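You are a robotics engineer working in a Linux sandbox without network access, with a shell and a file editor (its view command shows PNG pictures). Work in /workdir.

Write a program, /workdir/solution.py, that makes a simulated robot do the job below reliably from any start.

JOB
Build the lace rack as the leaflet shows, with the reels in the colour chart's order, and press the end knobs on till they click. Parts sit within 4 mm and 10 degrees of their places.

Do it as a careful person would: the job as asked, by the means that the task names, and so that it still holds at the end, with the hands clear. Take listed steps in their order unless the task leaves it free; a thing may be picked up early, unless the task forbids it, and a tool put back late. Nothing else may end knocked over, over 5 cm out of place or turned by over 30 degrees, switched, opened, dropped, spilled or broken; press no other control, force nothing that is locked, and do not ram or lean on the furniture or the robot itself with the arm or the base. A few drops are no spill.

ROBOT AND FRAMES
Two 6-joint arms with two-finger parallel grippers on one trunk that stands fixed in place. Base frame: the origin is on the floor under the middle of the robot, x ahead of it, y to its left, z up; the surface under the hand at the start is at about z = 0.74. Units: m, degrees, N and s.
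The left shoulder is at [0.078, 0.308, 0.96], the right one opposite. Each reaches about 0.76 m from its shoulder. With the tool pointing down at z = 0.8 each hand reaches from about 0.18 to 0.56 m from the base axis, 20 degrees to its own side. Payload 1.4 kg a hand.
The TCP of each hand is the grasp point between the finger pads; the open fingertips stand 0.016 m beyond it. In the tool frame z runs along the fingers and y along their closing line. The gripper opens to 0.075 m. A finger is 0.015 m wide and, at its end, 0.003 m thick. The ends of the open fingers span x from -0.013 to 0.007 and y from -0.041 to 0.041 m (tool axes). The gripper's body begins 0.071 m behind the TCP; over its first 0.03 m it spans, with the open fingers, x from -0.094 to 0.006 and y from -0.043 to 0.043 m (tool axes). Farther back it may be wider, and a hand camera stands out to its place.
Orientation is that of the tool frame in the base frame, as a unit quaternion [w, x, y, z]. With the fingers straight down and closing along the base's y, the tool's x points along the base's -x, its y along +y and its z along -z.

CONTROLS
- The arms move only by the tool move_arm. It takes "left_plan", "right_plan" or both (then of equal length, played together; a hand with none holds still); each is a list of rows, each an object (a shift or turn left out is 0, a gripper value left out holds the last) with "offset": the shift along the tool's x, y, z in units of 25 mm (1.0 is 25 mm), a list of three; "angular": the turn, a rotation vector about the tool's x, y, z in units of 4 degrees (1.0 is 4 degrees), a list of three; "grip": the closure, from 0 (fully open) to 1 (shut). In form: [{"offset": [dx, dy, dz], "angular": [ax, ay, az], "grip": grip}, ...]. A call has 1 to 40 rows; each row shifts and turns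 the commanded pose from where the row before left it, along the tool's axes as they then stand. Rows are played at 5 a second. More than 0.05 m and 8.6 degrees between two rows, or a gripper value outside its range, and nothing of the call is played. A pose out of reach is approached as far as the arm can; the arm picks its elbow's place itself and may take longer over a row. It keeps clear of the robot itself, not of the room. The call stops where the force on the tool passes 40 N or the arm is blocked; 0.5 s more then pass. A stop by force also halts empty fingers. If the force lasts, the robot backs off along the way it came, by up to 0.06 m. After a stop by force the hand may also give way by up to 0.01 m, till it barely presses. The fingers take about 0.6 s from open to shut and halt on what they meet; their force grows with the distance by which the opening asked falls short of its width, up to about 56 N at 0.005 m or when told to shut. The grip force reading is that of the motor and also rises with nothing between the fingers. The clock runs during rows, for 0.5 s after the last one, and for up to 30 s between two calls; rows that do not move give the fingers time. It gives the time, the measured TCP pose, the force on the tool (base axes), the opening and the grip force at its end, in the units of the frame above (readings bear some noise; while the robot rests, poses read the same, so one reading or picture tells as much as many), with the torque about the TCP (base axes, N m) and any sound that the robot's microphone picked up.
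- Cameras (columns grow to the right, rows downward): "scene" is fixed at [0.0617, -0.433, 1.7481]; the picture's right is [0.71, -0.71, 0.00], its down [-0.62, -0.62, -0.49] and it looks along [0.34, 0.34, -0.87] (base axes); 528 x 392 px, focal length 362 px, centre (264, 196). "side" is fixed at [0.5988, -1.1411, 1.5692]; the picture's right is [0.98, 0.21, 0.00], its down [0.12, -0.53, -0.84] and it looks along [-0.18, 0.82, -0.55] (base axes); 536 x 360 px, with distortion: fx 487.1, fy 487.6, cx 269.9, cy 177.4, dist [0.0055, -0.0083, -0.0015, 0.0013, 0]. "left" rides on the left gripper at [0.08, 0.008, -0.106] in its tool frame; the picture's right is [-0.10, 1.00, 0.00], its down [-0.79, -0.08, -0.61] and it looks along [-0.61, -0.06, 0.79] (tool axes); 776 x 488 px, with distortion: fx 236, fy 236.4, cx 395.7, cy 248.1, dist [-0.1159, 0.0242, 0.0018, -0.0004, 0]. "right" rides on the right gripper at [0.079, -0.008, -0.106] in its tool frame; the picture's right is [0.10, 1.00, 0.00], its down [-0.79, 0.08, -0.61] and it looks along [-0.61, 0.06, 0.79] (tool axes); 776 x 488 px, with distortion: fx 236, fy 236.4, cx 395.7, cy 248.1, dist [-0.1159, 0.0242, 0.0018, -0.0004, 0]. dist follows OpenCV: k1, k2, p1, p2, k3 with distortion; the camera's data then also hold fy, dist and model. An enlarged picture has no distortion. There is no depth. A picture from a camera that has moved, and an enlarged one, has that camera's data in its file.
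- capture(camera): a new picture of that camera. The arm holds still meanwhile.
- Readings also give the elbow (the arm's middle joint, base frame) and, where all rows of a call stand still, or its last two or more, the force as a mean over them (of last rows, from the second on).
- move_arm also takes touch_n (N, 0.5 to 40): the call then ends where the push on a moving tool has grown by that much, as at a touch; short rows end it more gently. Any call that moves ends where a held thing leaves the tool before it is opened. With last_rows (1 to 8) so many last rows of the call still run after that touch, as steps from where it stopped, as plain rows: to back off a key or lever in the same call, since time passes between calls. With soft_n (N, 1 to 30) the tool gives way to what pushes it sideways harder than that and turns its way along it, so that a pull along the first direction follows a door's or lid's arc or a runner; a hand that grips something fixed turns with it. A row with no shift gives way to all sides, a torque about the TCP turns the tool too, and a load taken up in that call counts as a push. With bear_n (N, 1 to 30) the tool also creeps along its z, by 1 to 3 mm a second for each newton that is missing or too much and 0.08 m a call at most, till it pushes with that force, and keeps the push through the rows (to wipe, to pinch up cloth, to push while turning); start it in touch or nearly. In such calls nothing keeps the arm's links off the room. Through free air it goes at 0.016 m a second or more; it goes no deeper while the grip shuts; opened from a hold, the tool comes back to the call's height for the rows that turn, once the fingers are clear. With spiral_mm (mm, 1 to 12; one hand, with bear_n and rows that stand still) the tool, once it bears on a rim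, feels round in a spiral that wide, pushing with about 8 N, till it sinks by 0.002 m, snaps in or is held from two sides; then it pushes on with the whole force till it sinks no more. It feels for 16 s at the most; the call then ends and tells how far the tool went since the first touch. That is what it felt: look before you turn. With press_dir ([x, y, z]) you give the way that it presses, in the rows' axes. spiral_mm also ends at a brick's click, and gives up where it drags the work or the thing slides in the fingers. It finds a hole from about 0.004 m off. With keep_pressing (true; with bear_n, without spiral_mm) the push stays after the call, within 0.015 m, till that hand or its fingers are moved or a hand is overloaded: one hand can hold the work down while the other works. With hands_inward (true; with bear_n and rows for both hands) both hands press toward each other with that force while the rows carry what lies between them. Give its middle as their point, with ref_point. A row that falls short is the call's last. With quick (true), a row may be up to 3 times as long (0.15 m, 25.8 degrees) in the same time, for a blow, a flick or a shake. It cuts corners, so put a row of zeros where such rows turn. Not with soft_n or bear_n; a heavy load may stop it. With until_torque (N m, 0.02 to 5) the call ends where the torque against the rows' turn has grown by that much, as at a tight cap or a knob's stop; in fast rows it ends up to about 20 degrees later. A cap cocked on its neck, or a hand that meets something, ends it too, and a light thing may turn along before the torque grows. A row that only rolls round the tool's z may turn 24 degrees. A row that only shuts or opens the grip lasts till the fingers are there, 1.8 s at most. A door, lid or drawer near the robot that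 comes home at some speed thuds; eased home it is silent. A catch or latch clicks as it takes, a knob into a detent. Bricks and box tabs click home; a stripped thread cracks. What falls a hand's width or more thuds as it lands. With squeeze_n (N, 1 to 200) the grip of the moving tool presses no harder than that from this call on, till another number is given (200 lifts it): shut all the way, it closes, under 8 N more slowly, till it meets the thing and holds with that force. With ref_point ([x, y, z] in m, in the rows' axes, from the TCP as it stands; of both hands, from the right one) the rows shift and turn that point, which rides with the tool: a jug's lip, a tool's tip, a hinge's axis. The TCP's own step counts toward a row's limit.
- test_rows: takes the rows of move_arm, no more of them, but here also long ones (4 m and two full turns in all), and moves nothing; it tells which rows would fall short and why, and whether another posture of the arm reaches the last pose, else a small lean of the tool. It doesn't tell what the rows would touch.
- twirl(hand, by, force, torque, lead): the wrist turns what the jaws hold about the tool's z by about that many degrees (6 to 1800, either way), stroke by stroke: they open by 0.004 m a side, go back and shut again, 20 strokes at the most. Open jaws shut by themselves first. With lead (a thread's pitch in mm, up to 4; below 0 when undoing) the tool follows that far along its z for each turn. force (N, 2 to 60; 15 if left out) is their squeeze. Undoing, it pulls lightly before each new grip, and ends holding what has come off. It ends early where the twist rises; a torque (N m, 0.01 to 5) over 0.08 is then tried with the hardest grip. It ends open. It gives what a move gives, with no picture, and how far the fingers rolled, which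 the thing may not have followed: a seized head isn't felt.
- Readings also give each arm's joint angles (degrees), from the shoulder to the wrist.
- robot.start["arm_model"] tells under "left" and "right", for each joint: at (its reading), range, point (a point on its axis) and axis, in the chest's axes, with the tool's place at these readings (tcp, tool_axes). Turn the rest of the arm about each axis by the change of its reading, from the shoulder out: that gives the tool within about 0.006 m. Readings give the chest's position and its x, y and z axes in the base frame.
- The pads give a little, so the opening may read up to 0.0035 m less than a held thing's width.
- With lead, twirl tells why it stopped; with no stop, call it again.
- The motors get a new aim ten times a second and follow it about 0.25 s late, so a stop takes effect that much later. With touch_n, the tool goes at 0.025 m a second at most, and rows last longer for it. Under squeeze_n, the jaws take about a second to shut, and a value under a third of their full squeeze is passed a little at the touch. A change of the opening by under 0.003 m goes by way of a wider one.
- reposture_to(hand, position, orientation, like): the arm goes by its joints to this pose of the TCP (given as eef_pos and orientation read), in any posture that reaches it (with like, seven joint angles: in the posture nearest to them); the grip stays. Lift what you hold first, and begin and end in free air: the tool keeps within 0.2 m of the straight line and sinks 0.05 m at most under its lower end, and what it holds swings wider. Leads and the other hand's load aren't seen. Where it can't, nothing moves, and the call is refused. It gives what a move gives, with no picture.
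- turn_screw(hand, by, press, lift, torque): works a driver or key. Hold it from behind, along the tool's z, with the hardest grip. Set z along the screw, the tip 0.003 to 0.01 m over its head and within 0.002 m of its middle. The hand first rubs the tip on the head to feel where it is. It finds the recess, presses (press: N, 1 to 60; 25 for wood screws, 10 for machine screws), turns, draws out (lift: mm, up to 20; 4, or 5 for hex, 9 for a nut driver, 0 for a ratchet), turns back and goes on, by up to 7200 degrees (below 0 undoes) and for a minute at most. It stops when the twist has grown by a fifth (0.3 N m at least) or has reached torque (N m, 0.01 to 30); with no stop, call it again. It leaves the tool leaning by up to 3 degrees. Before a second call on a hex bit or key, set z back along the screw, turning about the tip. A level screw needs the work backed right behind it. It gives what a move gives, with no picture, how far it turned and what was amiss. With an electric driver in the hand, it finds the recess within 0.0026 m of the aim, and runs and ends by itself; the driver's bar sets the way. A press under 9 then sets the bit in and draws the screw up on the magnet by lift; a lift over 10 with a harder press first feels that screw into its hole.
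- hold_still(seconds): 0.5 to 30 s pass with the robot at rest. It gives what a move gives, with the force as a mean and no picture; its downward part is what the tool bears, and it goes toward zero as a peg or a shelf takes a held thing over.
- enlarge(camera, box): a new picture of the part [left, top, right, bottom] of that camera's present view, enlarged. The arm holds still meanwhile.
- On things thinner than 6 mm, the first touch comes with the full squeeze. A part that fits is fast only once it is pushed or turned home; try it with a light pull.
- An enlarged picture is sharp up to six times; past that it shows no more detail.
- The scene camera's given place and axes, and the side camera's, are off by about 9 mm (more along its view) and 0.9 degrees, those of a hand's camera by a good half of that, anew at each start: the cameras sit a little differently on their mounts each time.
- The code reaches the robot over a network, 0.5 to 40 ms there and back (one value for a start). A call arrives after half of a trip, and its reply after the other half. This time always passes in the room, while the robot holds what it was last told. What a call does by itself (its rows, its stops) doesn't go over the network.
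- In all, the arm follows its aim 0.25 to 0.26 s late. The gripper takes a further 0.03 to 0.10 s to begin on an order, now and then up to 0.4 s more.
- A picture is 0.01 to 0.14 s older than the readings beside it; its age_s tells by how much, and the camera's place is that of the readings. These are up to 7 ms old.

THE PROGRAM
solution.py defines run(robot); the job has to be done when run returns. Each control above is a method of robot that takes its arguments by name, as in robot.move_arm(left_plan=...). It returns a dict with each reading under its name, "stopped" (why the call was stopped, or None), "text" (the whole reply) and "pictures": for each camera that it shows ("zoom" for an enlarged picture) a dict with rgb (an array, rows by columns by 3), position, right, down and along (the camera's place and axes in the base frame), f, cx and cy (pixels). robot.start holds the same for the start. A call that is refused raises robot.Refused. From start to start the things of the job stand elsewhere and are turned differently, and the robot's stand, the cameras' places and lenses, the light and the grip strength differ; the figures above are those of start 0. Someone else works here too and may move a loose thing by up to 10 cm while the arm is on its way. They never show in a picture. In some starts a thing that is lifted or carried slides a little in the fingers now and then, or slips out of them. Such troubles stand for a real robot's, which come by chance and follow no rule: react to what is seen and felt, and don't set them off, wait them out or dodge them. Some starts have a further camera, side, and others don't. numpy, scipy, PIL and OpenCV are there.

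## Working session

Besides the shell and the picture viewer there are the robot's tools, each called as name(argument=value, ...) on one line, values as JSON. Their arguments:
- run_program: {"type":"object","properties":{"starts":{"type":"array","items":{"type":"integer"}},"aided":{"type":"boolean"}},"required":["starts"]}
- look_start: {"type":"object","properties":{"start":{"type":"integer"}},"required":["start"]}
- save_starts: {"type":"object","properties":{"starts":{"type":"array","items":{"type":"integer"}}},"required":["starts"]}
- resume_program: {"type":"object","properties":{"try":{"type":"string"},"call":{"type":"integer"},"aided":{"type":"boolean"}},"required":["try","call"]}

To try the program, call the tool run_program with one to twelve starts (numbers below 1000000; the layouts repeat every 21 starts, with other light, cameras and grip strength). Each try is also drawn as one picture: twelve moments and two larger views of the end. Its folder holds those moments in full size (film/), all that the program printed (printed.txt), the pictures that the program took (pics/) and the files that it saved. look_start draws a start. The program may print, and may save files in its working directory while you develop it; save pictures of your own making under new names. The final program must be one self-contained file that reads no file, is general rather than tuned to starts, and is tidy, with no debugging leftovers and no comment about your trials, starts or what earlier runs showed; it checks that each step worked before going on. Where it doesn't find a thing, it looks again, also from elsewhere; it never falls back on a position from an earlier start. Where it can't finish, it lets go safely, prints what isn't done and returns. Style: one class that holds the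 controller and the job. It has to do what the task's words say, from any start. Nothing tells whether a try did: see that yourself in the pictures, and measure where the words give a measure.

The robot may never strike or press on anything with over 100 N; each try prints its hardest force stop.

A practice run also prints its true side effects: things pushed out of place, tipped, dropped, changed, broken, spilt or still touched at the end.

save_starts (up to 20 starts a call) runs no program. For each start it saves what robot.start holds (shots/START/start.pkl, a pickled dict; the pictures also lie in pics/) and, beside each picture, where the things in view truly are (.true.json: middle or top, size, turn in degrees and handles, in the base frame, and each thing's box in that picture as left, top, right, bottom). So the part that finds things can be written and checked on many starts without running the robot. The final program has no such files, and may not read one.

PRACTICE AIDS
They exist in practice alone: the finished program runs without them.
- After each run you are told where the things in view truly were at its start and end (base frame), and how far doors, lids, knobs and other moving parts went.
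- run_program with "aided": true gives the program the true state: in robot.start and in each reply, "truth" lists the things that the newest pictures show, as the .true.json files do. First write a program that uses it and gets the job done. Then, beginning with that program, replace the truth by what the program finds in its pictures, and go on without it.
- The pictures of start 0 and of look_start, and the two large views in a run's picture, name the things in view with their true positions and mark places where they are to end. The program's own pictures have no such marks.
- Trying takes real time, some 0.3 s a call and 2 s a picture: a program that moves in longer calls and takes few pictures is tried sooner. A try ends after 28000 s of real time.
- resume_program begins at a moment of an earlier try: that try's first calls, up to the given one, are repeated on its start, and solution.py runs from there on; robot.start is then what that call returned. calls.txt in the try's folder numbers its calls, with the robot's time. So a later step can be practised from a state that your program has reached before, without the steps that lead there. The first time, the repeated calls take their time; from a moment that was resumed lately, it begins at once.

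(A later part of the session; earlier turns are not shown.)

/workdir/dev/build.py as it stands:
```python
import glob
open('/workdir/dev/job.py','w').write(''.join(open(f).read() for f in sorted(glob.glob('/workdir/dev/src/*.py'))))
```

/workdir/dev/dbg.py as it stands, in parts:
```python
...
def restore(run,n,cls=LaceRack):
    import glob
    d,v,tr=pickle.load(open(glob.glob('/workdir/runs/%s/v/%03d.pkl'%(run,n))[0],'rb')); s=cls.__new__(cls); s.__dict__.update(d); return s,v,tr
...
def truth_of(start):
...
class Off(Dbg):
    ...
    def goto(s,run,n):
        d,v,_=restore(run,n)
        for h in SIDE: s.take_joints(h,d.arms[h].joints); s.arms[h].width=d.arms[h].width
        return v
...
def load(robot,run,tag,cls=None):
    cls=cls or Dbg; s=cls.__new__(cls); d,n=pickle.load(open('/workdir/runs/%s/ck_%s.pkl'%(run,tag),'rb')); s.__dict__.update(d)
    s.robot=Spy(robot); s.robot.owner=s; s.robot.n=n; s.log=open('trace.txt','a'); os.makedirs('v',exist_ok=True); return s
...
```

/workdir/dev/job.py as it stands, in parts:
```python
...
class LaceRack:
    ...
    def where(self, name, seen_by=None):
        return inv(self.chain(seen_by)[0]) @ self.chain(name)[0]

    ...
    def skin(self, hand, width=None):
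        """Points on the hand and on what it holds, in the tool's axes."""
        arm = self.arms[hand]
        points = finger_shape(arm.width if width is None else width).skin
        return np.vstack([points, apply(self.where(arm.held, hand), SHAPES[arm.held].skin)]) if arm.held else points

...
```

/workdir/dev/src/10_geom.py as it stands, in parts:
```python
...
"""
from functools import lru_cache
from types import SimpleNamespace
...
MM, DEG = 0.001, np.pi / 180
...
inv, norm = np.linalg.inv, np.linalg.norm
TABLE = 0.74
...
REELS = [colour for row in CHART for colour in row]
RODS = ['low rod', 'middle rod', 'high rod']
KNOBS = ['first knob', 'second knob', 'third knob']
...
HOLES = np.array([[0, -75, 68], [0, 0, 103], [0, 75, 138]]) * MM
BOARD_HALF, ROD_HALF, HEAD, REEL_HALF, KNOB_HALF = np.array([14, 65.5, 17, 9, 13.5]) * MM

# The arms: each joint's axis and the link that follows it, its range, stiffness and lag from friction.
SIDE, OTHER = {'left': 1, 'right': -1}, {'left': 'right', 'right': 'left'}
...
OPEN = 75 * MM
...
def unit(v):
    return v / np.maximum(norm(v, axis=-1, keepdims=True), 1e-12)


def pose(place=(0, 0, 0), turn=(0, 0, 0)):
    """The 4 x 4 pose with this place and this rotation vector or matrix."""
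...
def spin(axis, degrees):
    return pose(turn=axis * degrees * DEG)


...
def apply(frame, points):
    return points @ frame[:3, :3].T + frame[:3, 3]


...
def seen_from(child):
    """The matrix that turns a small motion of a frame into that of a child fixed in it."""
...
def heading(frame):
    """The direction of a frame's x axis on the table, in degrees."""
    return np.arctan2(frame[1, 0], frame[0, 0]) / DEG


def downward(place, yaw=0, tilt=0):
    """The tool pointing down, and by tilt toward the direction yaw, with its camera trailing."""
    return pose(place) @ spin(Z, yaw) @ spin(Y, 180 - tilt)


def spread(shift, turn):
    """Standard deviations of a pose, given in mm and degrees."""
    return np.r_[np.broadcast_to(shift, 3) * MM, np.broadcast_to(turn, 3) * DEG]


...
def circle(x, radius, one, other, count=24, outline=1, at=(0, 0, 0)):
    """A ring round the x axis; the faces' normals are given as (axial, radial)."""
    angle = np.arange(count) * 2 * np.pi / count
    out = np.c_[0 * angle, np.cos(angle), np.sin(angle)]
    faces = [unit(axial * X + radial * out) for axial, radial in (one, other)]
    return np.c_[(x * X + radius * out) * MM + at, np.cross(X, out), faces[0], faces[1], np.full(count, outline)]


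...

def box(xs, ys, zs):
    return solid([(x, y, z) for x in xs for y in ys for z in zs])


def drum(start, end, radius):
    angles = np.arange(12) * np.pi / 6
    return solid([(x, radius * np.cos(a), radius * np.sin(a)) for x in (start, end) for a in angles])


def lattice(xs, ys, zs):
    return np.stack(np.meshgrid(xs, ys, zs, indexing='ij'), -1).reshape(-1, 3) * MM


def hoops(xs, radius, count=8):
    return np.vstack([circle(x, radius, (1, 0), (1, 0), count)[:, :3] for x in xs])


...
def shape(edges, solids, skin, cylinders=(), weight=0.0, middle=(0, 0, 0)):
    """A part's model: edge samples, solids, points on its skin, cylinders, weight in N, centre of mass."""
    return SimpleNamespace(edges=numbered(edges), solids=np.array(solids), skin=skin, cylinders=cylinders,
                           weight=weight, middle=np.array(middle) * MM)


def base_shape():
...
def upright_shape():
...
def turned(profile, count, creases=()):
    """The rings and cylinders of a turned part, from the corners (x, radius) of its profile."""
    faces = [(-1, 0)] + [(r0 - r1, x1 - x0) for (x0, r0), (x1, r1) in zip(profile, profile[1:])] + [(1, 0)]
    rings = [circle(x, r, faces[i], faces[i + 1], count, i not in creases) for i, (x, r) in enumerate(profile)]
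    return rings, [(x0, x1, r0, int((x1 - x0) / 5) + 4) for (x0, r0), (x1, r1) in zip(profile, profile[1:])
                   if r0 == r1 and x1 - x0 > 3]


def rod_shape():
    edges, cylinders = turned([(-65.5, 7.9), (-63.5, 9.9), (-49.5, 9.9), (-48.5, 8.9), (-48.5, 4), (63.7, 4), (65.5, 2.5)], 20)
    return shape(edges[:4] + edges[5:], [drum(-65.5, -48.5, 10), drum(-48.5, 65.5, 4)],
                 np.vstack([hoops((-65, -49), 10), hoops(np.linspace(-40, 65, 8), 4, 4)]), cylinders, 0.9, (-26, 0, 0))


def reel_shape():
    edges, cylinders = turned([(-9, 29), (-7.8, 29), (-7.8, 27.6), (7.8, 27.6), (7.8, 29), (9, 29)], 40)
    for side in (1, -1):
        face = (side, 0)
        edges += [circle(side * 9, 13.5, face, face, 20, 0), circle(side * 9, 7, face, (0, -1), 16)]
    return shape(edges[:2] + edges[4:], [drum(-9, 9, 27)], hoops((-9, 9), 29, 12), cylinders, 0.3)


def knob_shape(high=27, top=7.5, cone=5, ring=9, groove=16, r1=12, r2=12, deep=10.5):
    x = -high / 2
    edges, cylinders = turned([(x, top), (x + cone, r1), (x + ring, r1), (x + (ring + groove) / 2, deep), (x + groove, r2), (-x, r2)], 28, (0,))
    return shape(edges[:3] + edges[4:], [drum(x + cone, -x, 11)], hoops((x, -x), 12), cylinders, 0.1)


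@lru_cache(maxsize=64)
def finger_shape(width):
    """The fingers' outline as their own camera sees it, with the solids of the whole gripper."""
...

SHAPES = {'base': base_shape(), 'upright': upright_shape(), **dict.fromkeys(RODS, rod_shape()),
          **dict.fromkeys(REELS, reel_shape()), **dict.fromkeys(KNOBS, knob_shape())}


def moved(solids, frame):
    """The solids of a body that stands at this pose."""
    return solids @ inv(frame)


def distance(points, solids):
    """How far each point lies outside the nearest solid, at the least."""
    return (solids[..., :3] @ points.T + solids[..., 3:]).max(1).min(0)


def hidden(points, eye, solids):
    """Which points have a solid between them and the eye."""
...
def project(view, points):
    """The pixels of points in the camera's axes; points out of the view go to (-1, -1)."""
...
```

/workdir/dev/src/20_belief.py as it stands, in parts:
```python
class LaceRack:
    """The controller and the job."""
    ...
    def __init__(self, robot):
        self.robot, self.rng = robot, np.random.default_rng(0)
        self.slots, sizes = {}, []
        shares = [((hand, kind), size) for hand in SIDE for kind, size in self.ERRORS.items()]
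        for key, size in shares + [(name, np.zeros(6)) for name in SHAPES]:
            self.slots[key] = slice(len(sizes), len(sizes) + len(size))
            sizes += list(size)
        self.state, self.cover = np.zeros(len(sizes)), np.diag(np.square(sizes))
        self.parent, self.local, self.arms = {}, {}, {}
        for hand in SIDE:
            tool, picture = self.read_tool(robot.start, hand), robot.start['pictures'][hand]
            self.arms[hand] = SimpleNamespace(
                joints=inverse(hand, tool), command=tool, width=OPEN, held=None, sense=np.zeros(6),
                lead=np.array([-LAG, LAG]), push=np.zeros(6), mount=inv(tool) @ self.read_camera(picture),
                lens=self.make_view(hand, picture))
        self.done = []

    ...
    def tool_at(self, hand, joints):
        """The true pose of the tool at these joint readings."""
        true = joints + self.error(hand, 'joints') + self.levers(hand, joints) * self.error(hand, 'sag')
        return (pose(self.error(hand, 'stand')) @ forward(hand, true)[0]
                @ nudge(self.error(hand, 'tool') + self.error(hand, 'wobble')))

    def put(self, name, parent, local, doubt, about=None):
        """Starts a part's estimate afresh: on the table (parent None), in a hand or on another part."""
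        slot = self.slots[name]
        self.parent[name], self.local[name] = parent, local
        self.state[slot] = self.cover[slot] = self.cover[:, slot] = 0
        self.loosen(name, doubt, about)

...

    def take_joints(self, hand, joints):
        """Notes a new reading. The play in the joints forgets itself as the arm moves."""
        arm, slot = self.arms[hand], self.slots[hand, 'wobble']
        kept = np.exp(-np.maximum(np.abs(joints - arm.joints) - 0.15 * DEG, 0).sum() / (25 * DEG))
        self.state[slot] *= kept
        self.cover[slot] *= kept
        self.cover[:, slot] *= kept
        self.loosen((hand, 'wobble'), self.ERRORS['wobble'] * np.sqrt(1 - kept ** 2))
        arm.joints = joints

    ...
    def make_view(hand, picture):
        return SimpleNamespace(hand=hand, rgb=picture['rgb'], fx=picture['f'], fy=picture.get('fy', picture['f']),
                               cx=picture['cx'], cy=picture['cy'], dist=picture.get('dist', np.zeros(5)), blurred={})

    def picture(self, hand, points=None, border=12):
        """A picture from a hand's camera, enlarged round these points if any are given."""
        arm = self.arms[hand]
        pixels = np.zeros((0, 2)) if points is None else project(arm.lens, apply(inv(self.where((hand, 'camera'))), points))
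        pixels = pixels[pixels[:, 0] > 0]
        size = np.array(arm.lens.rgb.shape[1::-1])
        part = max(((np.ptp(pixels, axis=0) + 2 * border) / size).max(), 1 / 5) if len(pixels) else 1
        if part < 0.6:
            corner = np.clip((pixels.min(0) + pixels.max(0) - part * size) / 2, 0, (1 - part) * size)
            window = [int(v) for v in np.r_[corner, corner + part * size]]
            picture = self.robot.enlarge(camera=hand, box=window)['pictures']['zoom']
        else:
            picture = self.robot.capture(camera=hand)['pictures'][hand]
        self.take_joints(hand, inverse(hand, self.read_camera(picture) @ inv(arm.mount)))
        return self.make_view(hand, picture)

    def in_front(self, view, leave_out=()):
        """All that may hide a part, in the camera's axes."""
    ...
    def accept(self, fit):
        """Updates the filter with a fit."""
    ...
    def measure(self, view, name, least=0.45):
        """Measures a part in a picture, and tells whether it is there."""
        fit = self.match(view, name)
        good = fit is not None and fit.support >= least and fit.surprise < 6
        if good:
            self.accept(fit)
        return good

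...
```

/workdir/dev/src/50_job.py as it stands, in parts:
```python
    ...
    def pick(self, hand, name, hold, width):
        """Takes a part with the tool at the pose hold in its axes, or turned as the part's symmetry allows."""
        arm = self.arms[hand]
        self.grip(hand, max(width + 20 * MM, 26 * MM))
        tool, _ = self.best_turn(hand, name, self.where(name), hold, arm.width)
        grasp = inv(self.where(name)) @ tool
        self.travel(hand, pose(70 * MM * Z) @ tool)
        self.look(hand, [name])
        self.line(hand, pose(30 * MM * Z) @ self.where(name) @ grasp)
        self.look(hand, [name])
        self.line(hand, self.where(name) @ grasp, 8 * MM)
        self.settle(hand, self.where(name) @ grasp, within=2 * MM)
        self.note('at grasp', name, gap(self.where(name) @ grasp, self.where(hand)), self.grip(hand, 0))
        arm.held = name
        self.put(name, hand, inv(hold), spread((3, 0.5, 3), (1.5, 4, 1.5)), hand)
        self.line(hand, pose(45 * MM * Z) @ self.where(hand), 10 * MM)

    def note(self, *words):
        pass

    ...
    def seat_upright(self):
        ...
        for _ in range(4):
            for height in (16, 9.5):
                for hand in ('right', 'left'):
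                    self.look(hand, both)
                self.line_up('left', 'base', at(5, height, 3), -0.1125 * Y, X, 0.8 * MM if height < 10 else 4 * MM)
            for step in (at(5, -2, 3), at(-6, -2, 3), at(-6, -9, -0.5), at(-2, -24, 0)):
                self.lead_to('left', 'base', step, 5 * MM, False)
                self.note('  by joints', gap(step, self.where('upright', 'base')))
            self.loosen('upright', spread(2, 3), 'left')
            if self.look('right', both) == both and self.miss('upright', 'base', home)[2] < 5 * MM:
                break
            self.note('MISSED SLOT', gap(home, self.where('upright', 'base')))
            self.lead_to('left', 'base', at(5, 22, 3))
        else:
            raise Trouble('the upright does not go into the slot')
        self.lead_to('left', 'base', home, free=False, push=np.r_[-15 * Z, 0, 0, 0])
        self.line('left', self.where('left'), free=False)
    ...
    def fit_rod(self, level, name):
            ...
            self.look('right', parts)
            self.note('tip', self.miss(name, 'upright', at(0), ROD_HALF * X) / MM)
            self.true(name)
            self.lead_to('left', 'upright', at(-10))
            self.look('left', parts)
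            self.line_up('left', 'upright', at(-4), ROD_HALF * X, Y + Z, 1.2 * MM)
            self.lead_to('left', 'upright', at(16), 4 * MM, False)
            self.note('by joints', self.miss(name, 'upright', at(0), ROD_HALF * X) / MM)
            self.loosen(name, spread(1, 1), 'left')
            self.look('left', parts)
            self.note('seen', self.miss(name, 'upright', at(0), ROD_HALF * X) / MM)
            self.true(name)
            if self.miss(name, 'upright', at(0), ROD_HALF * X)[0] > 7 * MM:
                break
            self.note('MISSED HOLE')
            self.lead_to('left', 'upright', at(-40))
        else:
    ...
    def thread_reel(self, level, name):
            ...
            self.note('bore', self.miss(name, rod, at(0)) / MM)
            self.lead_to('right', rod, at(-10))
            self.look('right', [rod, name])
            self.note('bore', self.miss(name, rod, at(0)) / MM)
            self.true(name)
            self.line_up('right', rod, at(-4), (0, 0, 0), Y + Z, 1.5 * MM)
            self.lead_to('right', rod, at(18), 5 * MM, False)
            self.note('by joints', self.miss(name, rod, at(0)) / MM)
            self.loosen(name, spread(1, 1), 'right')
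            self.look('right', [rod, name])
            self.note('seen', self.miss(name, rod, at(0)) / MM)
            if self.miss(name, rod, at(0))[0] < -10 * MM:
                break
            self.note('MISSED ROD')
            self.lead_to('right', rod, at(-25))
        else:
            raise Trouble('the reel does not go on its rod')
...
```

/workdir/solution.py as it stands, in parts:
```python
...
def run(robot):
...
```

```bash
cd /workdir; python3 - <<'E'
p='dev/src/10_geom.py'; s=open(p).read()
old=s[s.index("def knob_shape("):s.index("@lru_cache")]
new='''def knob_shape():
    edges, cylinders = turned([(-12, 7.5), (-8.4, 11.4), (12, 11.4)], 28, [0])
    return shape(edges, [drum(-10, 12, 11)], hoops((-12, 12), 11.4), cylinders, 0.1)


'''
s=s.replace(old,new).replace("17, 9, 13.5])","17, 9, 12])")
s=s.replace('''# The arms: each joint's axis''','''# Colours beside the table's: log red / green, log blue / green, log brightness.
TINTS = {'slate': (-0.07, 0.12, -1.0), 'walnut': (0.24, -0.15, -0.75), 'oak': (0.19, -0.2, -0.65),
         'brass': (0.18, -0.55, -0.4), 'red': (0.74, 0.05, -0.8), 'orange': (0.5, -0.34, -0.42),
         'yellow': (0.13, -0.83, -0.38), 'green': (-0.48, -0.22, -0.8), 'teal': (-0.67, 0.15, -0.67),
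         'blue': (-0.27, 0.6, -0.75), 'purple': (0.25, 0.62, -0.74), 'pink': (0.44, 0.31, -0.3),
         'black': (-0.04, 0.06, -1.06), 'white': (-0.02, 0.09, 0.11), 'brown': (0.24, -0.13, -0.95),
         'grey': (-0.03, 0.09, -0.29)}
FINISH = {'base': ['slate', 'walnut'], 'upright': ['oak'], **dict.fromkeys(RODS, ['brass']),
          **dict.fromkeys(KNOBS, ['walnut']), **{reel: [reel] for reel in REELS}}

# The arms: each joint's axis''')
s=s.rstrip('\n')+'''


def tints(rgb):
    logs = np.log(rgb.astype(np.float32) + 4)
    return np.stack([logs[..., 0] - logs[..., 1], logs[..., 2] - logs[..., 1], logs.mean(-1)], -1)


def likeness(seen, colours):
    """How surely each pixel has one of these colours rather than the table's, from 0 to 1."""
    alike = 0
    for colour in colours:
        tint = np.array(TINTS[colour], np.float32)
        play = 0.05 + 0.22 * norm(tint[:2])
        alike = np.maximum(alike, np.exp(-0.5 * np.square((seen - tint) / np.float32([play, play, 0.3])).sum(-1)))
    table = np.exp(-0.5 * np.square((seen - np.float32([0, 0, -0.15])) / np.float32([0.04, 0.04, 0.3])).sum(-1))
    return alike / (alike + table + 0.1)


def on_table(spot):
    """The pose of a spot (x, y, yaw) on the table."""
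    return pose((spot[0], spot[1], TABLE), Z * spot[2])


def rests(name):
    """The ways in which a part may lie, the one in which it is laid out first."""
    if name in RODS:
        return [pose(24 * MM * Z), pose(7 * MM * Z) @ spin(Y, 3)]
    if name in REELS:
        return [pose(34 * MM * Z), pose(REEL_HALF * Z) @ spin(Y, 90)]
    if name in KNOBS:
        return [pose(KNOB_HALF * Z) @ spin(Y, angle) for angle in (90, 0)]
    return [np.eye(4)]


def likely_spots(name, rest, views, count, rng):
    """The spots at which a part's silhouette best covers its colour in the views, with their scores."""
    solids, corners = moved(SHAPES[name].solids, rest), apply(rest, SHAPES[name].edges[:, :3])
    size = np.ptp(corners, axis=0).max()
    margin = max(8 * MM, size / 12)
    cloud = rng.uniform(corners.min(0) - margin, corners.max(0) + margin, (6000, 3))
    depth = distance(cloud, solids)
    probes = np.stack([cloud[depth < -MM][:48], cloud[(depth > margin / 3) & (depth < margin)][:48]], 1).reshape(-1, 3)
    eyes = [[0.35 * np.array([np.cos(a) * np.cos(e), np.sin(a) * np.cos(e), np.sin(e)])
             for e in np.arange(5, 90, 10) * DEG] for a in np.arange(0, 360, 15) * DEG]
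    covered = np.array([[hidden(3 * probes - 2 * eye, eye, solids) for eye in row] for row in eyes])
    maps = [np.where(view.free, likeness(view.tints, FINISH[name]), -1) for view in views]

    def sample(view, chart, points):
        pixels = np.rint(project(view, apply(inv(view.camera), points))).astype(int)
        return np.where(pixels[..., 0] > 0, chart[pixels[..., 1], pixels[..., 0]], -1)

    def score(spots, used):
        place, turn = np.c_[spots[:, :2], np.full(len(spots), TABLE)], np.exp(1j * spots[:, 2:])
        flat = turn * (probes[:used, 0] + 1j * probes[:used, 1])
        points = place[:, None] + np.stack([flat.real, flat.imag, 0 * flat.real + probes[:used, 2]], -1)
        sums = np.zeros((4, len(spots)))
        for view, chart in zip(views, maps):
            eye = view.camera[:3, 3] - place
            around = np.rint((np.arctan2(eye[:, 1], eye[:, 0]) - spots[:, 2]) / (15 * DEG)).astype(int) % 24
            inside = covered[around, (np.arcsin(unit(eye)[:, 2]) / (10 * DEG)).astype(int).clip(0, 8), :used]
            values = sample(view, chart, points)
            inside, outside = inside & (values >= 0), ~inside & (values >= 0)
            sums += np.array([(values * inside).sum(1), inside.sum(1), (values * outside).sum(1), outside.sum(1)]) * (
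                0.4 / norm(eye, axis=1)) ** 2
        return sums[0] / (sums[1] + 0.1 * used) - (sums[2] + 0.01 * used) / (sums[3] + 0.03 * used)

    grid = lattice(np.arange(120, 780, 4), np.arange(-720, 780, 4), [TABLE / MM + corners[:, 2].mean() / MM])
    middle = np.mean([np.maximum(sample(view, chart, grid), 0) for view, chart in zip(views, maps)], 0)
    best = np.argsort(-middle * rng.uniform(0.4, 1, len(grid)))[:min(2500, (middle > 0.4 / len(views)).sum())]
    yaws = np.arange(0, 360, 360 if abs(rest[2, 0]) > 0.9 else 6 if size > 0.1 else 20) * DEG
    spots = np.c_[np.repeat(grid[best, :2], len(yaws), 0), np.tile(yaws, len(best))]
    for used, kept in ((16, 8000), (96, 1500)):
        spots = spots[np.argsort(-score(spots, used))[:kept]]
    found = []
    while len(spots) and len(found) < count:
        spot, scale = spots[0], np.array([margin, margin, 3 * margin / size]) / 2
        for shrink in (1, 0.5, 0.25):
            near = np.vstack([spot, spot + rng.normal(size=(80, 3)) * scale * shrink])
            scores = score(near, 96)
            spot = near[np.argmax(scores)]
        found.append((scores.max(), spot))
        other_way = np.cos(spots[:, 2] - spots[0, 2]) < 0.7 if size > 0.1 else False
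        spots = spots[(norm(spots[:, :2] - spots[0, :2], axis=1) > max(size / 4, 25 * MM)) | other_way]
    return sorted(found, key=lambda pair: -pair[0])


'''
open(p,'w').write(s)
E
python3 dev/build.py; cd dev; cat > f1.py <<'E'
from dbg import *
V=pickle.load(open('/tmp/views.pkl','rb')); rng=np.random.default_rng(0)
for st in (0,1,4,7,9,10,12,19):
    views=[]; T=V[st][0][3]
    for v,C,sol,_ in V[st]:
        v.camera=C; v.tints=tints(v.rgb); views.append(v)
        m=np.ones(v.rgb.shape[:2],np.uint8); cv2.fillConvexPoly(m,np.array([[320,205],[470,205],[560,330],[480,488],[310,488],[230,330]]),0); v.free=m>0
    for h in SIDE:
        S=[]
        for v in views:
            if v.hand==h:
                px=project(v,apply(inv(v.camera),lattice(np.arange(250,560,10),np.arange(-500,600,10),[740]))).astype(int); px=px[px[:,0]>0]; S.append(v.tints[px[:,1],px[:,0]][v.free[px[:,1],px[:,0]]])
        S=np.vstack(S); w=np.median(S[S[:,2]>np.percentile(S[:,2],60)],0)
        for v in views:
            if v.hand==h: v.tints=v.tints-w
    out=[]
    for name in ['base','upright','low rod','first knob']+REELS:
        t0=time.time(); F=likely_spots(name,rests(name)[0],views,8 if name in RODS+KNOBS else 4,rng); dt=time.time()-t0
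        if name in KNOBS: out.append('\n  knobs '+' '.join('%.2f(%d,%d)'%(sc,*(sp[:2]*1000)) for sc,sp in F[:6])+'\n '); continue
        marks=[]
        for sc,sp in F[:6]:
            best=min([T[n] for n in (RODS if name in RODS else [name])],key=lambda t:norm(t[:2,3]-sp[:2])); d=norm(best[:2,3]-sp[:2])/MM; per=180 if name in REELS else 360; a=(sp[2]/DEG-heading(best)+per/2)%per-per/2
            marks.append('%.2f'%sc+('[%d,%d]'%(d,a) if d<30 else ''))
        out.append(name[:4]+' '+' '.join(marks[:2] if name in REELS else marks)+(' %.1fs'%dt if st==0 else ''))
    print(st,' | '.join(out))
E
python3 f1.py
```

```text
0 base 0.71[9,177] 0.68[4,0] 0.57 0.49 8.6s | upri 0.66[10,-2] 0.58[16,170] 0.46 0.43 8.3s | low  0.49[3,0] 0.46[5,-1] 0.44[4,1] 0.43[5,-179] 0.39[16,0] 0.39[2,-176] 7.5s | 
  knobs 0.80(320,279) 0.54(451,-397) 0.47(353,-398) 0.45(347,458) 0.44(421,347) 0.42(431,250)
  | red 0.53 0.40[12,18] 3.3s | oran 0.51 0.38[16,-17] 3.5s | yell 0.45[8,-22] 0.36 3.6s | gree 0.48[3,2] 0.45 2.4s | teal 0.45[17,-70] 0.41[9,-14] 1.8s | blue 0.59[2,4] 0.50[17,35] 2.9s | purp 0.50[15,-14] 0.46[15,-64] 2.4s | pink 0.43[19,-17] 0.38[16,-72] 2.2s | blac 0.57[1,16] 0.44 3.4s | whit 0.45 0.39[17,-32] 3.6s | brow 0.48 0.46 3.2s | grey 0.40[8,-29] 0.40 3.3s
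1 base 0.69[1,-1] 0.69[2,-178] 0.53 0.52 | upri 0.57[8,-2] 0.51[1,-178] 0.49 0.46 | low  0.44[29,-2] 0.40[6,-2] 0.38[8,-178] 0.38 0.33[9,175] 0.33 | 
  knobs 0.73(250,484) 0.66(493,318) 0.61(563,351) 0.49(379,-62) 0.47(334,194) 0.46(348,-134)
  | red 0.57 0.53[5,1] | oran 0.55[12,9] 0.54 | yell 0.54[4,-4] 0.51 | gree 0.60[4,3] 0.43[14,12] | teal 0.64[4,0] 0.47[17,-6] | blue 0.55[3,0] 0.39[14,-89] | purp 0.60[7,4] 0.47[18,9] | pink 0.50[10,-44] 0.42[17,37] | blac 0.59[1,-7] 0.47 | whit 0.33 0.32 | brow 0.48 0.46 | grey 0.46[5,-4] 0.37
4 base 0.69[4,0] 0.68[4,179] 0.55 0.50 | upri 0.62[2,0] 0.54[5,175] 0.45 0.41 | low  0.38[2,2] 0.36[2,0] 0.33 0.31[8,0] 0.30[16,178] 0.30 | 
  knobs 0.76(300,400) 0.73(357,479) 0.68(523,274) 0.45(515,-310) 0.45(562,-99) 0.44(475,-98)
  | red 0.48[6,9] 0.45 | oran 0.44 0.44[14,-3] | yell 0.49[6,5] 0.48 | gree 0.52[7,-8] 0.46 | teal 0.46[7,9] 0.37[23,-21] | blue 0.62[3,0] 0.36[12,-3] | purp 0.45[5,1] 0.35[14,-65] | pink 0.58[12,-10] 0.49[9,-25] | blac 0.60[2,1] 0.46 | whit 0.50[19,12] 0.37 | brow 0.49 0.48 | grey 0.42 0.40
7 base 0.69[20,1] 0.66[2,175] 0.53 0.50 | upri 0.69[11,4] 0.57 0.54[2,179] 0.53[28,-25] | low  0.43[4,1] 0.39[3,0] 0.39[27,-1] 0.38[6,178] 0.38[1,0] 0.36 | 
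  knobs 0.75(556,81) 0.75(354,477) 0.74(389,302) 0.51(389,-169) 0.49(370,365) 0.47(325,125)
  | red 0.54 0.45[16,-24] | oran 0.54 0.35 | yell 0.43[17,-45] 0.42 | gree 0.50 0.44[4,7] | teal 0.52[3,-3] 0.41[23,88] | blue 0.55[1,4] 0.48[16,-74] | purp 0.44[4,0] 0.37[22,-2] | pink 0.48[9,14] 0.39[20,-77] | blac 0.57[0,4] 0.46 | whit 0.31 0.31 | brow 0.49 0.45 | grey 0.43[15,-59] 0.43[8,36]
9 base 0.69[2,0] 0.66[1,-176] 0.52[7,123] 0.50 | upri 0.71[5,-2] 0.64[1,-178] 0.60 0.57 | low  0.54[3,-1] 0.49[1,0] 0.46[0,0] 0.41[22,-179] 0.41[20,178] 0.40 | 
  knobs 0.79(357,103) 0.73(468,236) 0.53(348,384) 0.52(291,-266) 0.47(274,-337) 0.44(282,-297)
  | red 0.46 0.46[18,3] | oran 0.49 0.39[28,-19] | yell 0.49 0.47[14,-44] | gree 0.55[5,2] 0.48[11,-12] | teal 0.49[4,1] 0.34 | blue 0.56[3,9] 0.46[15,-72] | purp 0.54[4,-3] 0.39[21,-40] | pink 0.54[5,2] 0.48[18,-76] | blac 0.64[3,-3] 0.51 | whit 0.37 0.35 | brow 0.50 0.50 | grey 0.47[11,20] 0.38
10 base 0.62[2,0] 0.62[5,-171] 0.52 0.51[22,-55] | upri 0.72[5,-1] 0.57[8,-179] 0.50 0.50 | low  0.46[3,0] 0.45[2,0] 0.44 0.40[12,-178] 0.39[4,0] 0.38[9,179] | 
  knobs 0.79(318,-149) 0.79(354,158) 0.78(285,143) 0.50(465,131) 0.49(320,343) 0.48(554,-188)
  | red 0.50 0.50[14,-9] | oran 0.50 0.39[17,-40] | yell 0.48 0.48[14,-40] | gree 0.57[5,0] 0.48 | teal 0.48[18,-71] 0.41[11,60] | blue 0.50[15,-75] 0.46[2,5] | purp 0.52[14,-38] 0.45[15,-47] | pink 0.51[13,-30] 0.43[19,-56] | blac 0.61[0,4] 0.47 | whit 0.34 0.32 | brow 0.48 0.44 | grey 0.43[11,-39] 0.36
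12 base 0.66[6,1] 0.61[4,175] 0.59[19,55] 0.54 | upri 0.69[6,2] 0.59 0.56[28,-179] 0.44 | low  0.38[4,1] 0.35[4,1] 0.35[19,-176] 0.33 0.32[18,-176] 0.31[24,2] | 
  knobs 0.78(351,126) 0.75(410,375) 0.67(482,300) 0.47(342,-213) 0.45(410,-400) 0.41(372,-295)
  | red 0.47 0.39[12,-11] | oran 0.43 0.42 | yell 0.34[14,-35] 0.28[21,81] | gree 0.38[7,-13] 0.32 | teal 0.49[15,-27] 0.33[15,36] | blue 0.56[2,0] 0.44[9,-17] | purp 0.38 0.33[23,-21] | pink 0.41[22,-23] 0.36 | blac 0.56[3,3] 0.51 | whit 0.38 0.32 | brow 0.48 0.46 | grey 0.43[8,41] 0.36[20,74]
19 base 0.77[6,-179] 0.71[5,-6] 0.66 0.61[5,-125] | upri 0.74[1,0] 0.59[10,-177] 0.53 0.49 | low  0.40[1,0] 0.38[3,0] 0.37[3,1] 0.33[6,176] 0.30 0.30[2,-178] | 
  knobs 0.75(372,149) 0.69(607,59) 0.50(438,148) 0.48(282,321) 0.47(311,-267) 0.45(388,-111)
  | red 0.46[11,17] 0.43 | oran 0.43 0.33 | yell 0.40 0.38 | gree 0.47[2,-2] 0.40 | teal 0.36[1,-4] 0.34[17,57] | blue 0.52[7,-13] 0.42[10,3] | purp 0.39[3,-3] 0.37[13,-82] | pink 0.44[4,2] 0.37[18,-64] | blac 0.53[3,-5] 0.48 | whit 0.37 0.36 | brow 0.56 0.55 | grey 0.40[15,-42] 0.33
```

```bash
cd /workdir; python3 - <<'E'
p='dev/src/10_geom.py'; s=open(p).read()
s=s.replace("**{reel: [reel] for reel in REELS}}","**{reel: [reel] for reel in REELS},\n          'reels': [reel for reel in REELS if reel != 'brown']}")
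s=s.replace("BOARD_HALF, ROD_HALF,","CRADLES = np.array([(x, y, 36) for x in (-82.5, -27.5, 27.5, 82.5) for y in (-90, 0, 90)]) * MM\nBOARD_HALF, ROD_HALF,")
s=s.replace('''def knob_shape():''','''def reels_shape():
    """All reels as they stand in their tray."""
    one = reel_shape()
    return shape([circle(x, 29, (x, 0), (0, 1), 20, 1, cradle) for cradle in CRADLES for x in (-9, 9)],
                 [moved(one.solids[0], pose(cradle)) for cradle in CRADLES], np.vstack([one.skin + at for at in CRADLES]))


def knob_shape():''')
s=s.replace("faces = [unit(axial * X + radial * out)","faces = [unit(axial * X + radial * out)")
mv=s[s.index("def moved(solids"):s.index("def distance(points")]
s=s.replace(mv,"").replace("def box(xs",mv+"def box(xs")
s=s.replace("SHAPES = {'base': base_shape(), 'upright': upright_shape(), **dict.fromkeys(RODS, rod_shape()),\n          **dict.fromkeys(REELS","SHAPES = {'base': base_shape(), 'upright': upright_shape(), 'reels': reels_shape(), **dict.fromkeys(RODS, rod_shape()),\n          **dict.fromkeys(REELS")
s=s.replace("[:min(2500, (middle > 0.4 / len(views)).sum())]","[:min(1500, (middle > 0.4 / len(views)).sum())]").replace("((16, 8000), (96, 1500))","((12, 8000), (32, 2500), (96, 1000))")
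s=s.replace("    margin = max(8 * MM, size / 12)","    margin = np.clip(size / 12, 8 * MM, 18 * MM)")
open(p,'w').write(s)
p='dev/src/20_belief.py'; s=open(p).read()
old=s[s.index("    def put(self"):s.index("    def take_joints")]
new='''    def put(self, name, parent, local, doubt, axes=None):
        """Starts a part's estimate afresh: on the table (parent None), in a hand or on another part."""
        slot = self.slots[name]
        self.parent[name], self.local[name] = parent, local
        self.state[slot] = self.cover[slot] = self.cover[:, slot] = 0
        self.loosen(name, doubt, axes)

    def loosen(self, key, doubt, axes=None):
        """Adds doubt to an estimate, in its own axes or in those given."""
        root = np.diag(doubt) if axes is None else seen_from(inv(axes) @ self.where(key)) * doubt
        self.cover[self.slots[key], self.slots[key]] += root @ root.T

'''
s=s.replace(old,new)
s=s.replace('''        return self.make_view(hand, picture)

    def in_front''','''        view = self.make_view(hand, picture)
        view.joints, view.width = arm.joints, arm.width
        return view

    def in_front''')
s=s.replace("lens=self.make_view(hand, picture))","lens=self.make_view(hand, picture), table=None)")
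open(p,'w').write(s)
p='dev/src/50_job.py'; s=open(p).read()
s=s.replace("(1.5, 4, 1.5)), hand)","(1.5, 4, 1.5)), self.where(hand))").replace("spread(2, 3), 'left')","spread(2, 3), self.where('left'))").replace("spread(1, 1), 'left')","spread(1, 1), self.where('left'))").replace("spread(1, 1), 'right')","spread(1, 1), self.where('right'))")
open(p,'w').write(s)
E
cat > dev/src/40_find.py <<'E'

    # ------------------------------------------------------------ finding

    def sweep(self, hand):
        """Pictures of the hand's side of the table. The first time, the fingers show how the camera sits."""
        arm, side, views, fingers = self.arms[hand], SIDE[hand], [], []
        self.grip(hand, OPEN)
        for x, y, yaw, tilt in ((0.29, 0.4, 5, 10), (0.33, 0.18, 45, 20), (0.3, 0.06, -10, 10)):
            self.travel(hand, downward((x, y * side, 1.01), yaw * side, tilt))
            views.append(self.picture(hand))
            if arm.table is None:
                fingers.append(self.picture(hand, apply(self.where(hand), finger_shape(OPEN).edges[:, :3]), 25))
        if arm.table is None:
            fingers[-1].rgb = np.max([view.rgb for view in fingers], 0)
            self.measure(fingers[-1], hand)
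            points = lattice(np.arange(250, 560, 10), np.arange(-500, 600, 10), [TABLE / MM])
            seen = np.vstack([self.tints_at(view, points) for view in views])
            arm.table = np.median(seen[seen[:, 2] > np.percentile(seen[:, 2], 60)], 0)
        self.park(hand)
        return views

    def camera_of(self, view):
        return self.tool_at(view.hand, view.joints) @ self.where((view.hand, 'camera'), view.hand)

    def tints_at(self, view, points):
        pixels = np.rint(project(view, apply(inv(self.camera_of(view)), points))).astype(int)
        return tints(view.rgb[pixels[:, 1], pixels[:, 0]][pixels[:, 0] > 0])

    @contextmanager
    def back_at(self, view):
        """Takes the estimate of an arm back to the moment of a picture."""
        arm = self.arms[view.hand]
        joints, width, arm.width = arm.joints, arm.width, view.width
        self.take_joints(view.hand, view.joints)
        yield
        self.take_joints(view.hand, joints)
        arm.width = width

    def prepare(self, view, leave_out):
        """Gives a picture its colours, and blanks the fingers and the parts that are known."""
        view.camera, view.tints = self.camera_of(view), tints(view.rgb) - self.arms[view.hand].table
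        fingers = finger_shape(view.width).skin[:-39]
        bodies = [apply(self.where(view.hand, (view.hand, 'camera')), half) for half in
                  (fingers[fingers[:, 1] > 0], fingers[fingers[:, 1] < 0], fingers[fingers[:, 2] < -0.05])]
        bodies += [apply(inv(view.camera) @ self.where(name), SHAPES[name].edges[:, :3])
                   for name in self.parent if name not in leave_out + ['base']]
        free = np.ones(view.rgb.shape[:2], np.uint8)
        for body in bodies:
            pixels = project(view, body)
            if (pixels[:, 0] > 0).sum() > 2:
                cv2.fillConvexPoly(free, cv2.convexHull(pixels[pixels[:, 0] > 0].astype(np.int32)), 0)
        view.free = free > 0

    def try_spot(self, name, frame, views, keep=False):
        """How well a part's edges fit the nearest pictures at this pose; with keep, the fits are taken."""
        self.put(name, None, frame, spread((7, 7, 3 if name in REELS else 0.5), (0.2, 0.2, 5)), pose(frame[:3, 3]))
        supports = []
        for view in sorted(views, key=lambda view: norm(view.camera[:3, 3] - frame[:3, 3])):
            with self.back_at(view):
                fit = self.match(view, name)
                if fit and fit.count > len(SHAPES[name].edges) / 8:
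                    supports.append(fit.support)
                    if keep and fit.support > 0.45:
                        self.accept(fit)
            if len(supports) == 2:
                break
        if not keep:
            del self.parent[name]
        return np.mean(supports) if supports else 0

    def find(self, names, views, ways=1):
        """Searches pictures for parts of one kind, in so many ways of lying. Tells whether all were found."""
        missing, ranked = list(names), []
        for name in names:
            self.parent.pop(name, None)
        for view in views:
            self.prepare(view, missing)
        for rest in rests(names[0])[:ways]:
            for score, spot in likely_spots(names[0], rest, views, 3 + 2 * len(names), self.rng):
                frame = on_table(spot) @ rest
                if score > 0.2:
                    ranked.append((score + self.try_spot(names[0], frame, views), frame))
                    self.note('  candidate', names[0], score, ranked[-1][0], spot * [1000, 1000, 1 / DEG])
        for merit, frame in sorted(ranked, key=lambda pair: -pair[0]):
            points = apply(frame, SHAPES[names[0]].skin)
            taken = self.parent and np.percentile(distance(points, self.solids()[:-1]), 20) < 3 * MM
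            if missing and merit > (1.1 if names[0] in KNOBS else 0.85) and not taken:
                self.try_spot(missing.pop(0), frame, views, True)
        return not missing

    def colour_of(self, frame, views):
        """The colour of the lace on a reel at this pose."""
        seen = []
        for view in views:
            eye = apply(inv(frame), self.camera_of(view)[:3, 3])
            lace = hoops((-2.5, 0, 2.5), 27.6, 36)
            sight = unit(eye - lace)
            lace = lace[(sight * lace * (Y + Z)).sum(1) > 0.4 * 27.6 * MM]
            points = apply(frame, lace)
            points = points[points[:, 2] > frame[2, 3] + 15 * MM * (1 - abs(frame[2, 0])) - 5 * MM]
            seen.append(self.tints_at(view, points) - self.arms[view.hand].table)
        seen = np.vstack(seen)
        return np.median(seen, 0) if len(seen) else np.zeros(3)

    def find_reels(self, views):
        """Finds the tray of reels and tells the reels apart."""
        if not self.find(['reels'], views):
            return False
        frames = [self.where('reels') @ pose(cradle) for cradle in CRADLES]
        del self.parent['reels']
        colours = np.array([self.colour_of(frame, views) for frame in frames])
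        unlike = norm((colours[:, None] - [TINTS[reel] for reel in REELS]) * [1, 1, 0.4], axis=2)
        for slot, reel in zip(*linear_sum_assignment(unlike)):
            self.put(REELS[reel], None, frames[slot], spread(2, (0.1, 1, 2)))
            self.note('  reel', REELS[reel], unlike[slot, reel], np.sort(unlike[slot])[:2] * 100)
        return True

    def survey(self):
        for hand in SIDE:
            self.park(hand)
        views = {hand: self.sweep(hand) for hand in SIDE}
        self.read_survey(views)

    def read_survey(self, views):
        left, right = views['left'], views['right']
        self.find(['base'], left[1:])
        for view in right[::-1] + left[:1]:
            with self.back_at(view):
                self.measure(view, 'base', 0.6)
        self.find(['upright'], left)
        self.find_reels(right)
        self.find(RODS, left)
        self.find(KNOBS, left + right[1:])
E
sed -i 's/^from functools import lru_cache/from contextlib import contextmanager\nfrom functools import lru_cache/' dev/src/10_geom.py
python3 dev/build.py; cd dev; cat > f2.py <<'E'
from dbg import *
import sys
class O(Off):
    def grip(s,*a): pass
    def park(s,h): pass
    def travel(s,h,T): pass
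    def picture(s,h,pts=None,b=0):
        s.k+=1; v=s.goto(s.run,s.k); v.joints,v.width=s.arms[h].joints,s.arms[h].width; return v
    def match(s,*a): return LaceRack.match(s,*a)
def fresh(run):
    st=int(run.split('start')[1]); d,_,_=restore(run,1); r=SimpleNamespace(start=pickle.load(open('/workdir/shots/%d/start.pkl'%(st%21),'rb'))); s=O.__new__(O); LaceRack.__init__(s,r); s.run=run; s.k=0
    for h in SIDE: s.arms[h].mount=d.arms[h].mount; s.arms[h].lens=d.arms[h].lens
    return s
if __name__=='__main__':
  for st in [int(a) for a in sys.argv[2].split(',')]:
    s=fresh('%s_start%d'%(sys.argv[1],st)); s.verbose=len(sys.argv)>3; T=truth_of(st); t0=time.time(); s.survey(); out=[]
    for n in ['base','upright']+RODS+REELS:
        if n not in s.parent: out.append(n+' MISSING'); continue
        W=s.where(n); t=min([T[k] for k in (RODS if n in RODS else [n])],key=lambda t:norm(t[:3,3]-W[:3,3])); per=180 if n in REELS else 360
        out.append('%.0f/%.0f'%(norm(t[:3,3]-W[:3,3])/MM,(heading(W)-heading(t)+per/2)%per-per/2))
    print(st,' '.join(out),[(s.where(k)[:2,3]*1000).astype(int).tolist() for k in KNOBS if k in s.parent],'%.0fs'%(time.time()-t0))
E
python3 f2.py 014 0 v | cut -c1-100
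```

```text
  candidate base 0.7380 1.2027 [475.3  47.1 207.7]
  candidate base 0.7143 1.6139 [476.1  45.8  27.1]
  candidate base 0.6597 1.0722 [450.4  57.5 106.6]
  candidate base 0.5103 0.6974 [482.1 482.1  59. ]
  candidate base 0.4911 0.6823 [416.7  55.5 310.4]
  candidate upright 0.7144 1.4446 [453.6 455.6 268.9]
  candidate upright 0.6105 1.2388 [423.4 452.2 265.9]
  candidate upright 0.5778 1.0361 [445.1 449.8  86.6]
  candidate upright 0.5552 0.8914 [487.2 460.8 270.2]
  candidate upright 0.4196 0.6381 [392. 416. 204.]
  candidate reels 0.2603 0.4341 [442.9  54.3 216.4]
  candidate reels 0.2213 0.3849 [552.6 -15.5  13.9]
  candidate reels 0.2158 0.4439 [614.4 -95.6 206.1]
  candidate low rod 0.5129 1.1268 [553.9 310.4 277.8]
  candidate low rod 0.4858 1.0955 [552.2 317.4  97.6]
  candidate low rod 0.4487 0.9512 [556.4 278.3 276.1]
  candidate low rod 0.4371 1.0228 [444.1 300.2 275.9]
  candidate low rod 0.4323 0.9818 [500.3 306.9 276.5]
  candidate low rod 0.4217 0.8931 [549.5 346.2  91.8]
  candidate low rod 0.4202 0.8041 [495.7 341.7  96.2]
  candidate low rod 0.4017 0.8192 [493.4 362.4   8.9]
  candidate low rod 0.3888 0.8220 [439.6 334.7  96.6]
  candidate first knob 0.7636 1.3445 [318.2 278.   26.8]
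  candidate first knob 0.6238 1.1128 [623.3 370.7 -15.3]
  candidate first knob 0.5037 0.9071 [ 349.1 -393.     9.7]
  candidate first knob 0.4915 0.9610 [ 446.1 -396.    43.6]
  candidate first knob 0.4621 0.8818 [705.  125.9 -51. ]
  candidate first knob 0.4523 0.7475 [ 349.7 -274.4   13.7]
  candidate first knob 0.4237 0.8195 [ 584.4 -197.4  -13.4]
  candidate first knob 0.4167 0.7435 [416.5 349.6 -10.6]
  candidate first knob 0.4076 0.7217 [ 352.4 -341.7  -68.5]
0 4/-0 2/-0 2/1 1/1 1/0 red MISSING orange MISSING yellow MISSING green MISSING teal MISSING blue MI
```

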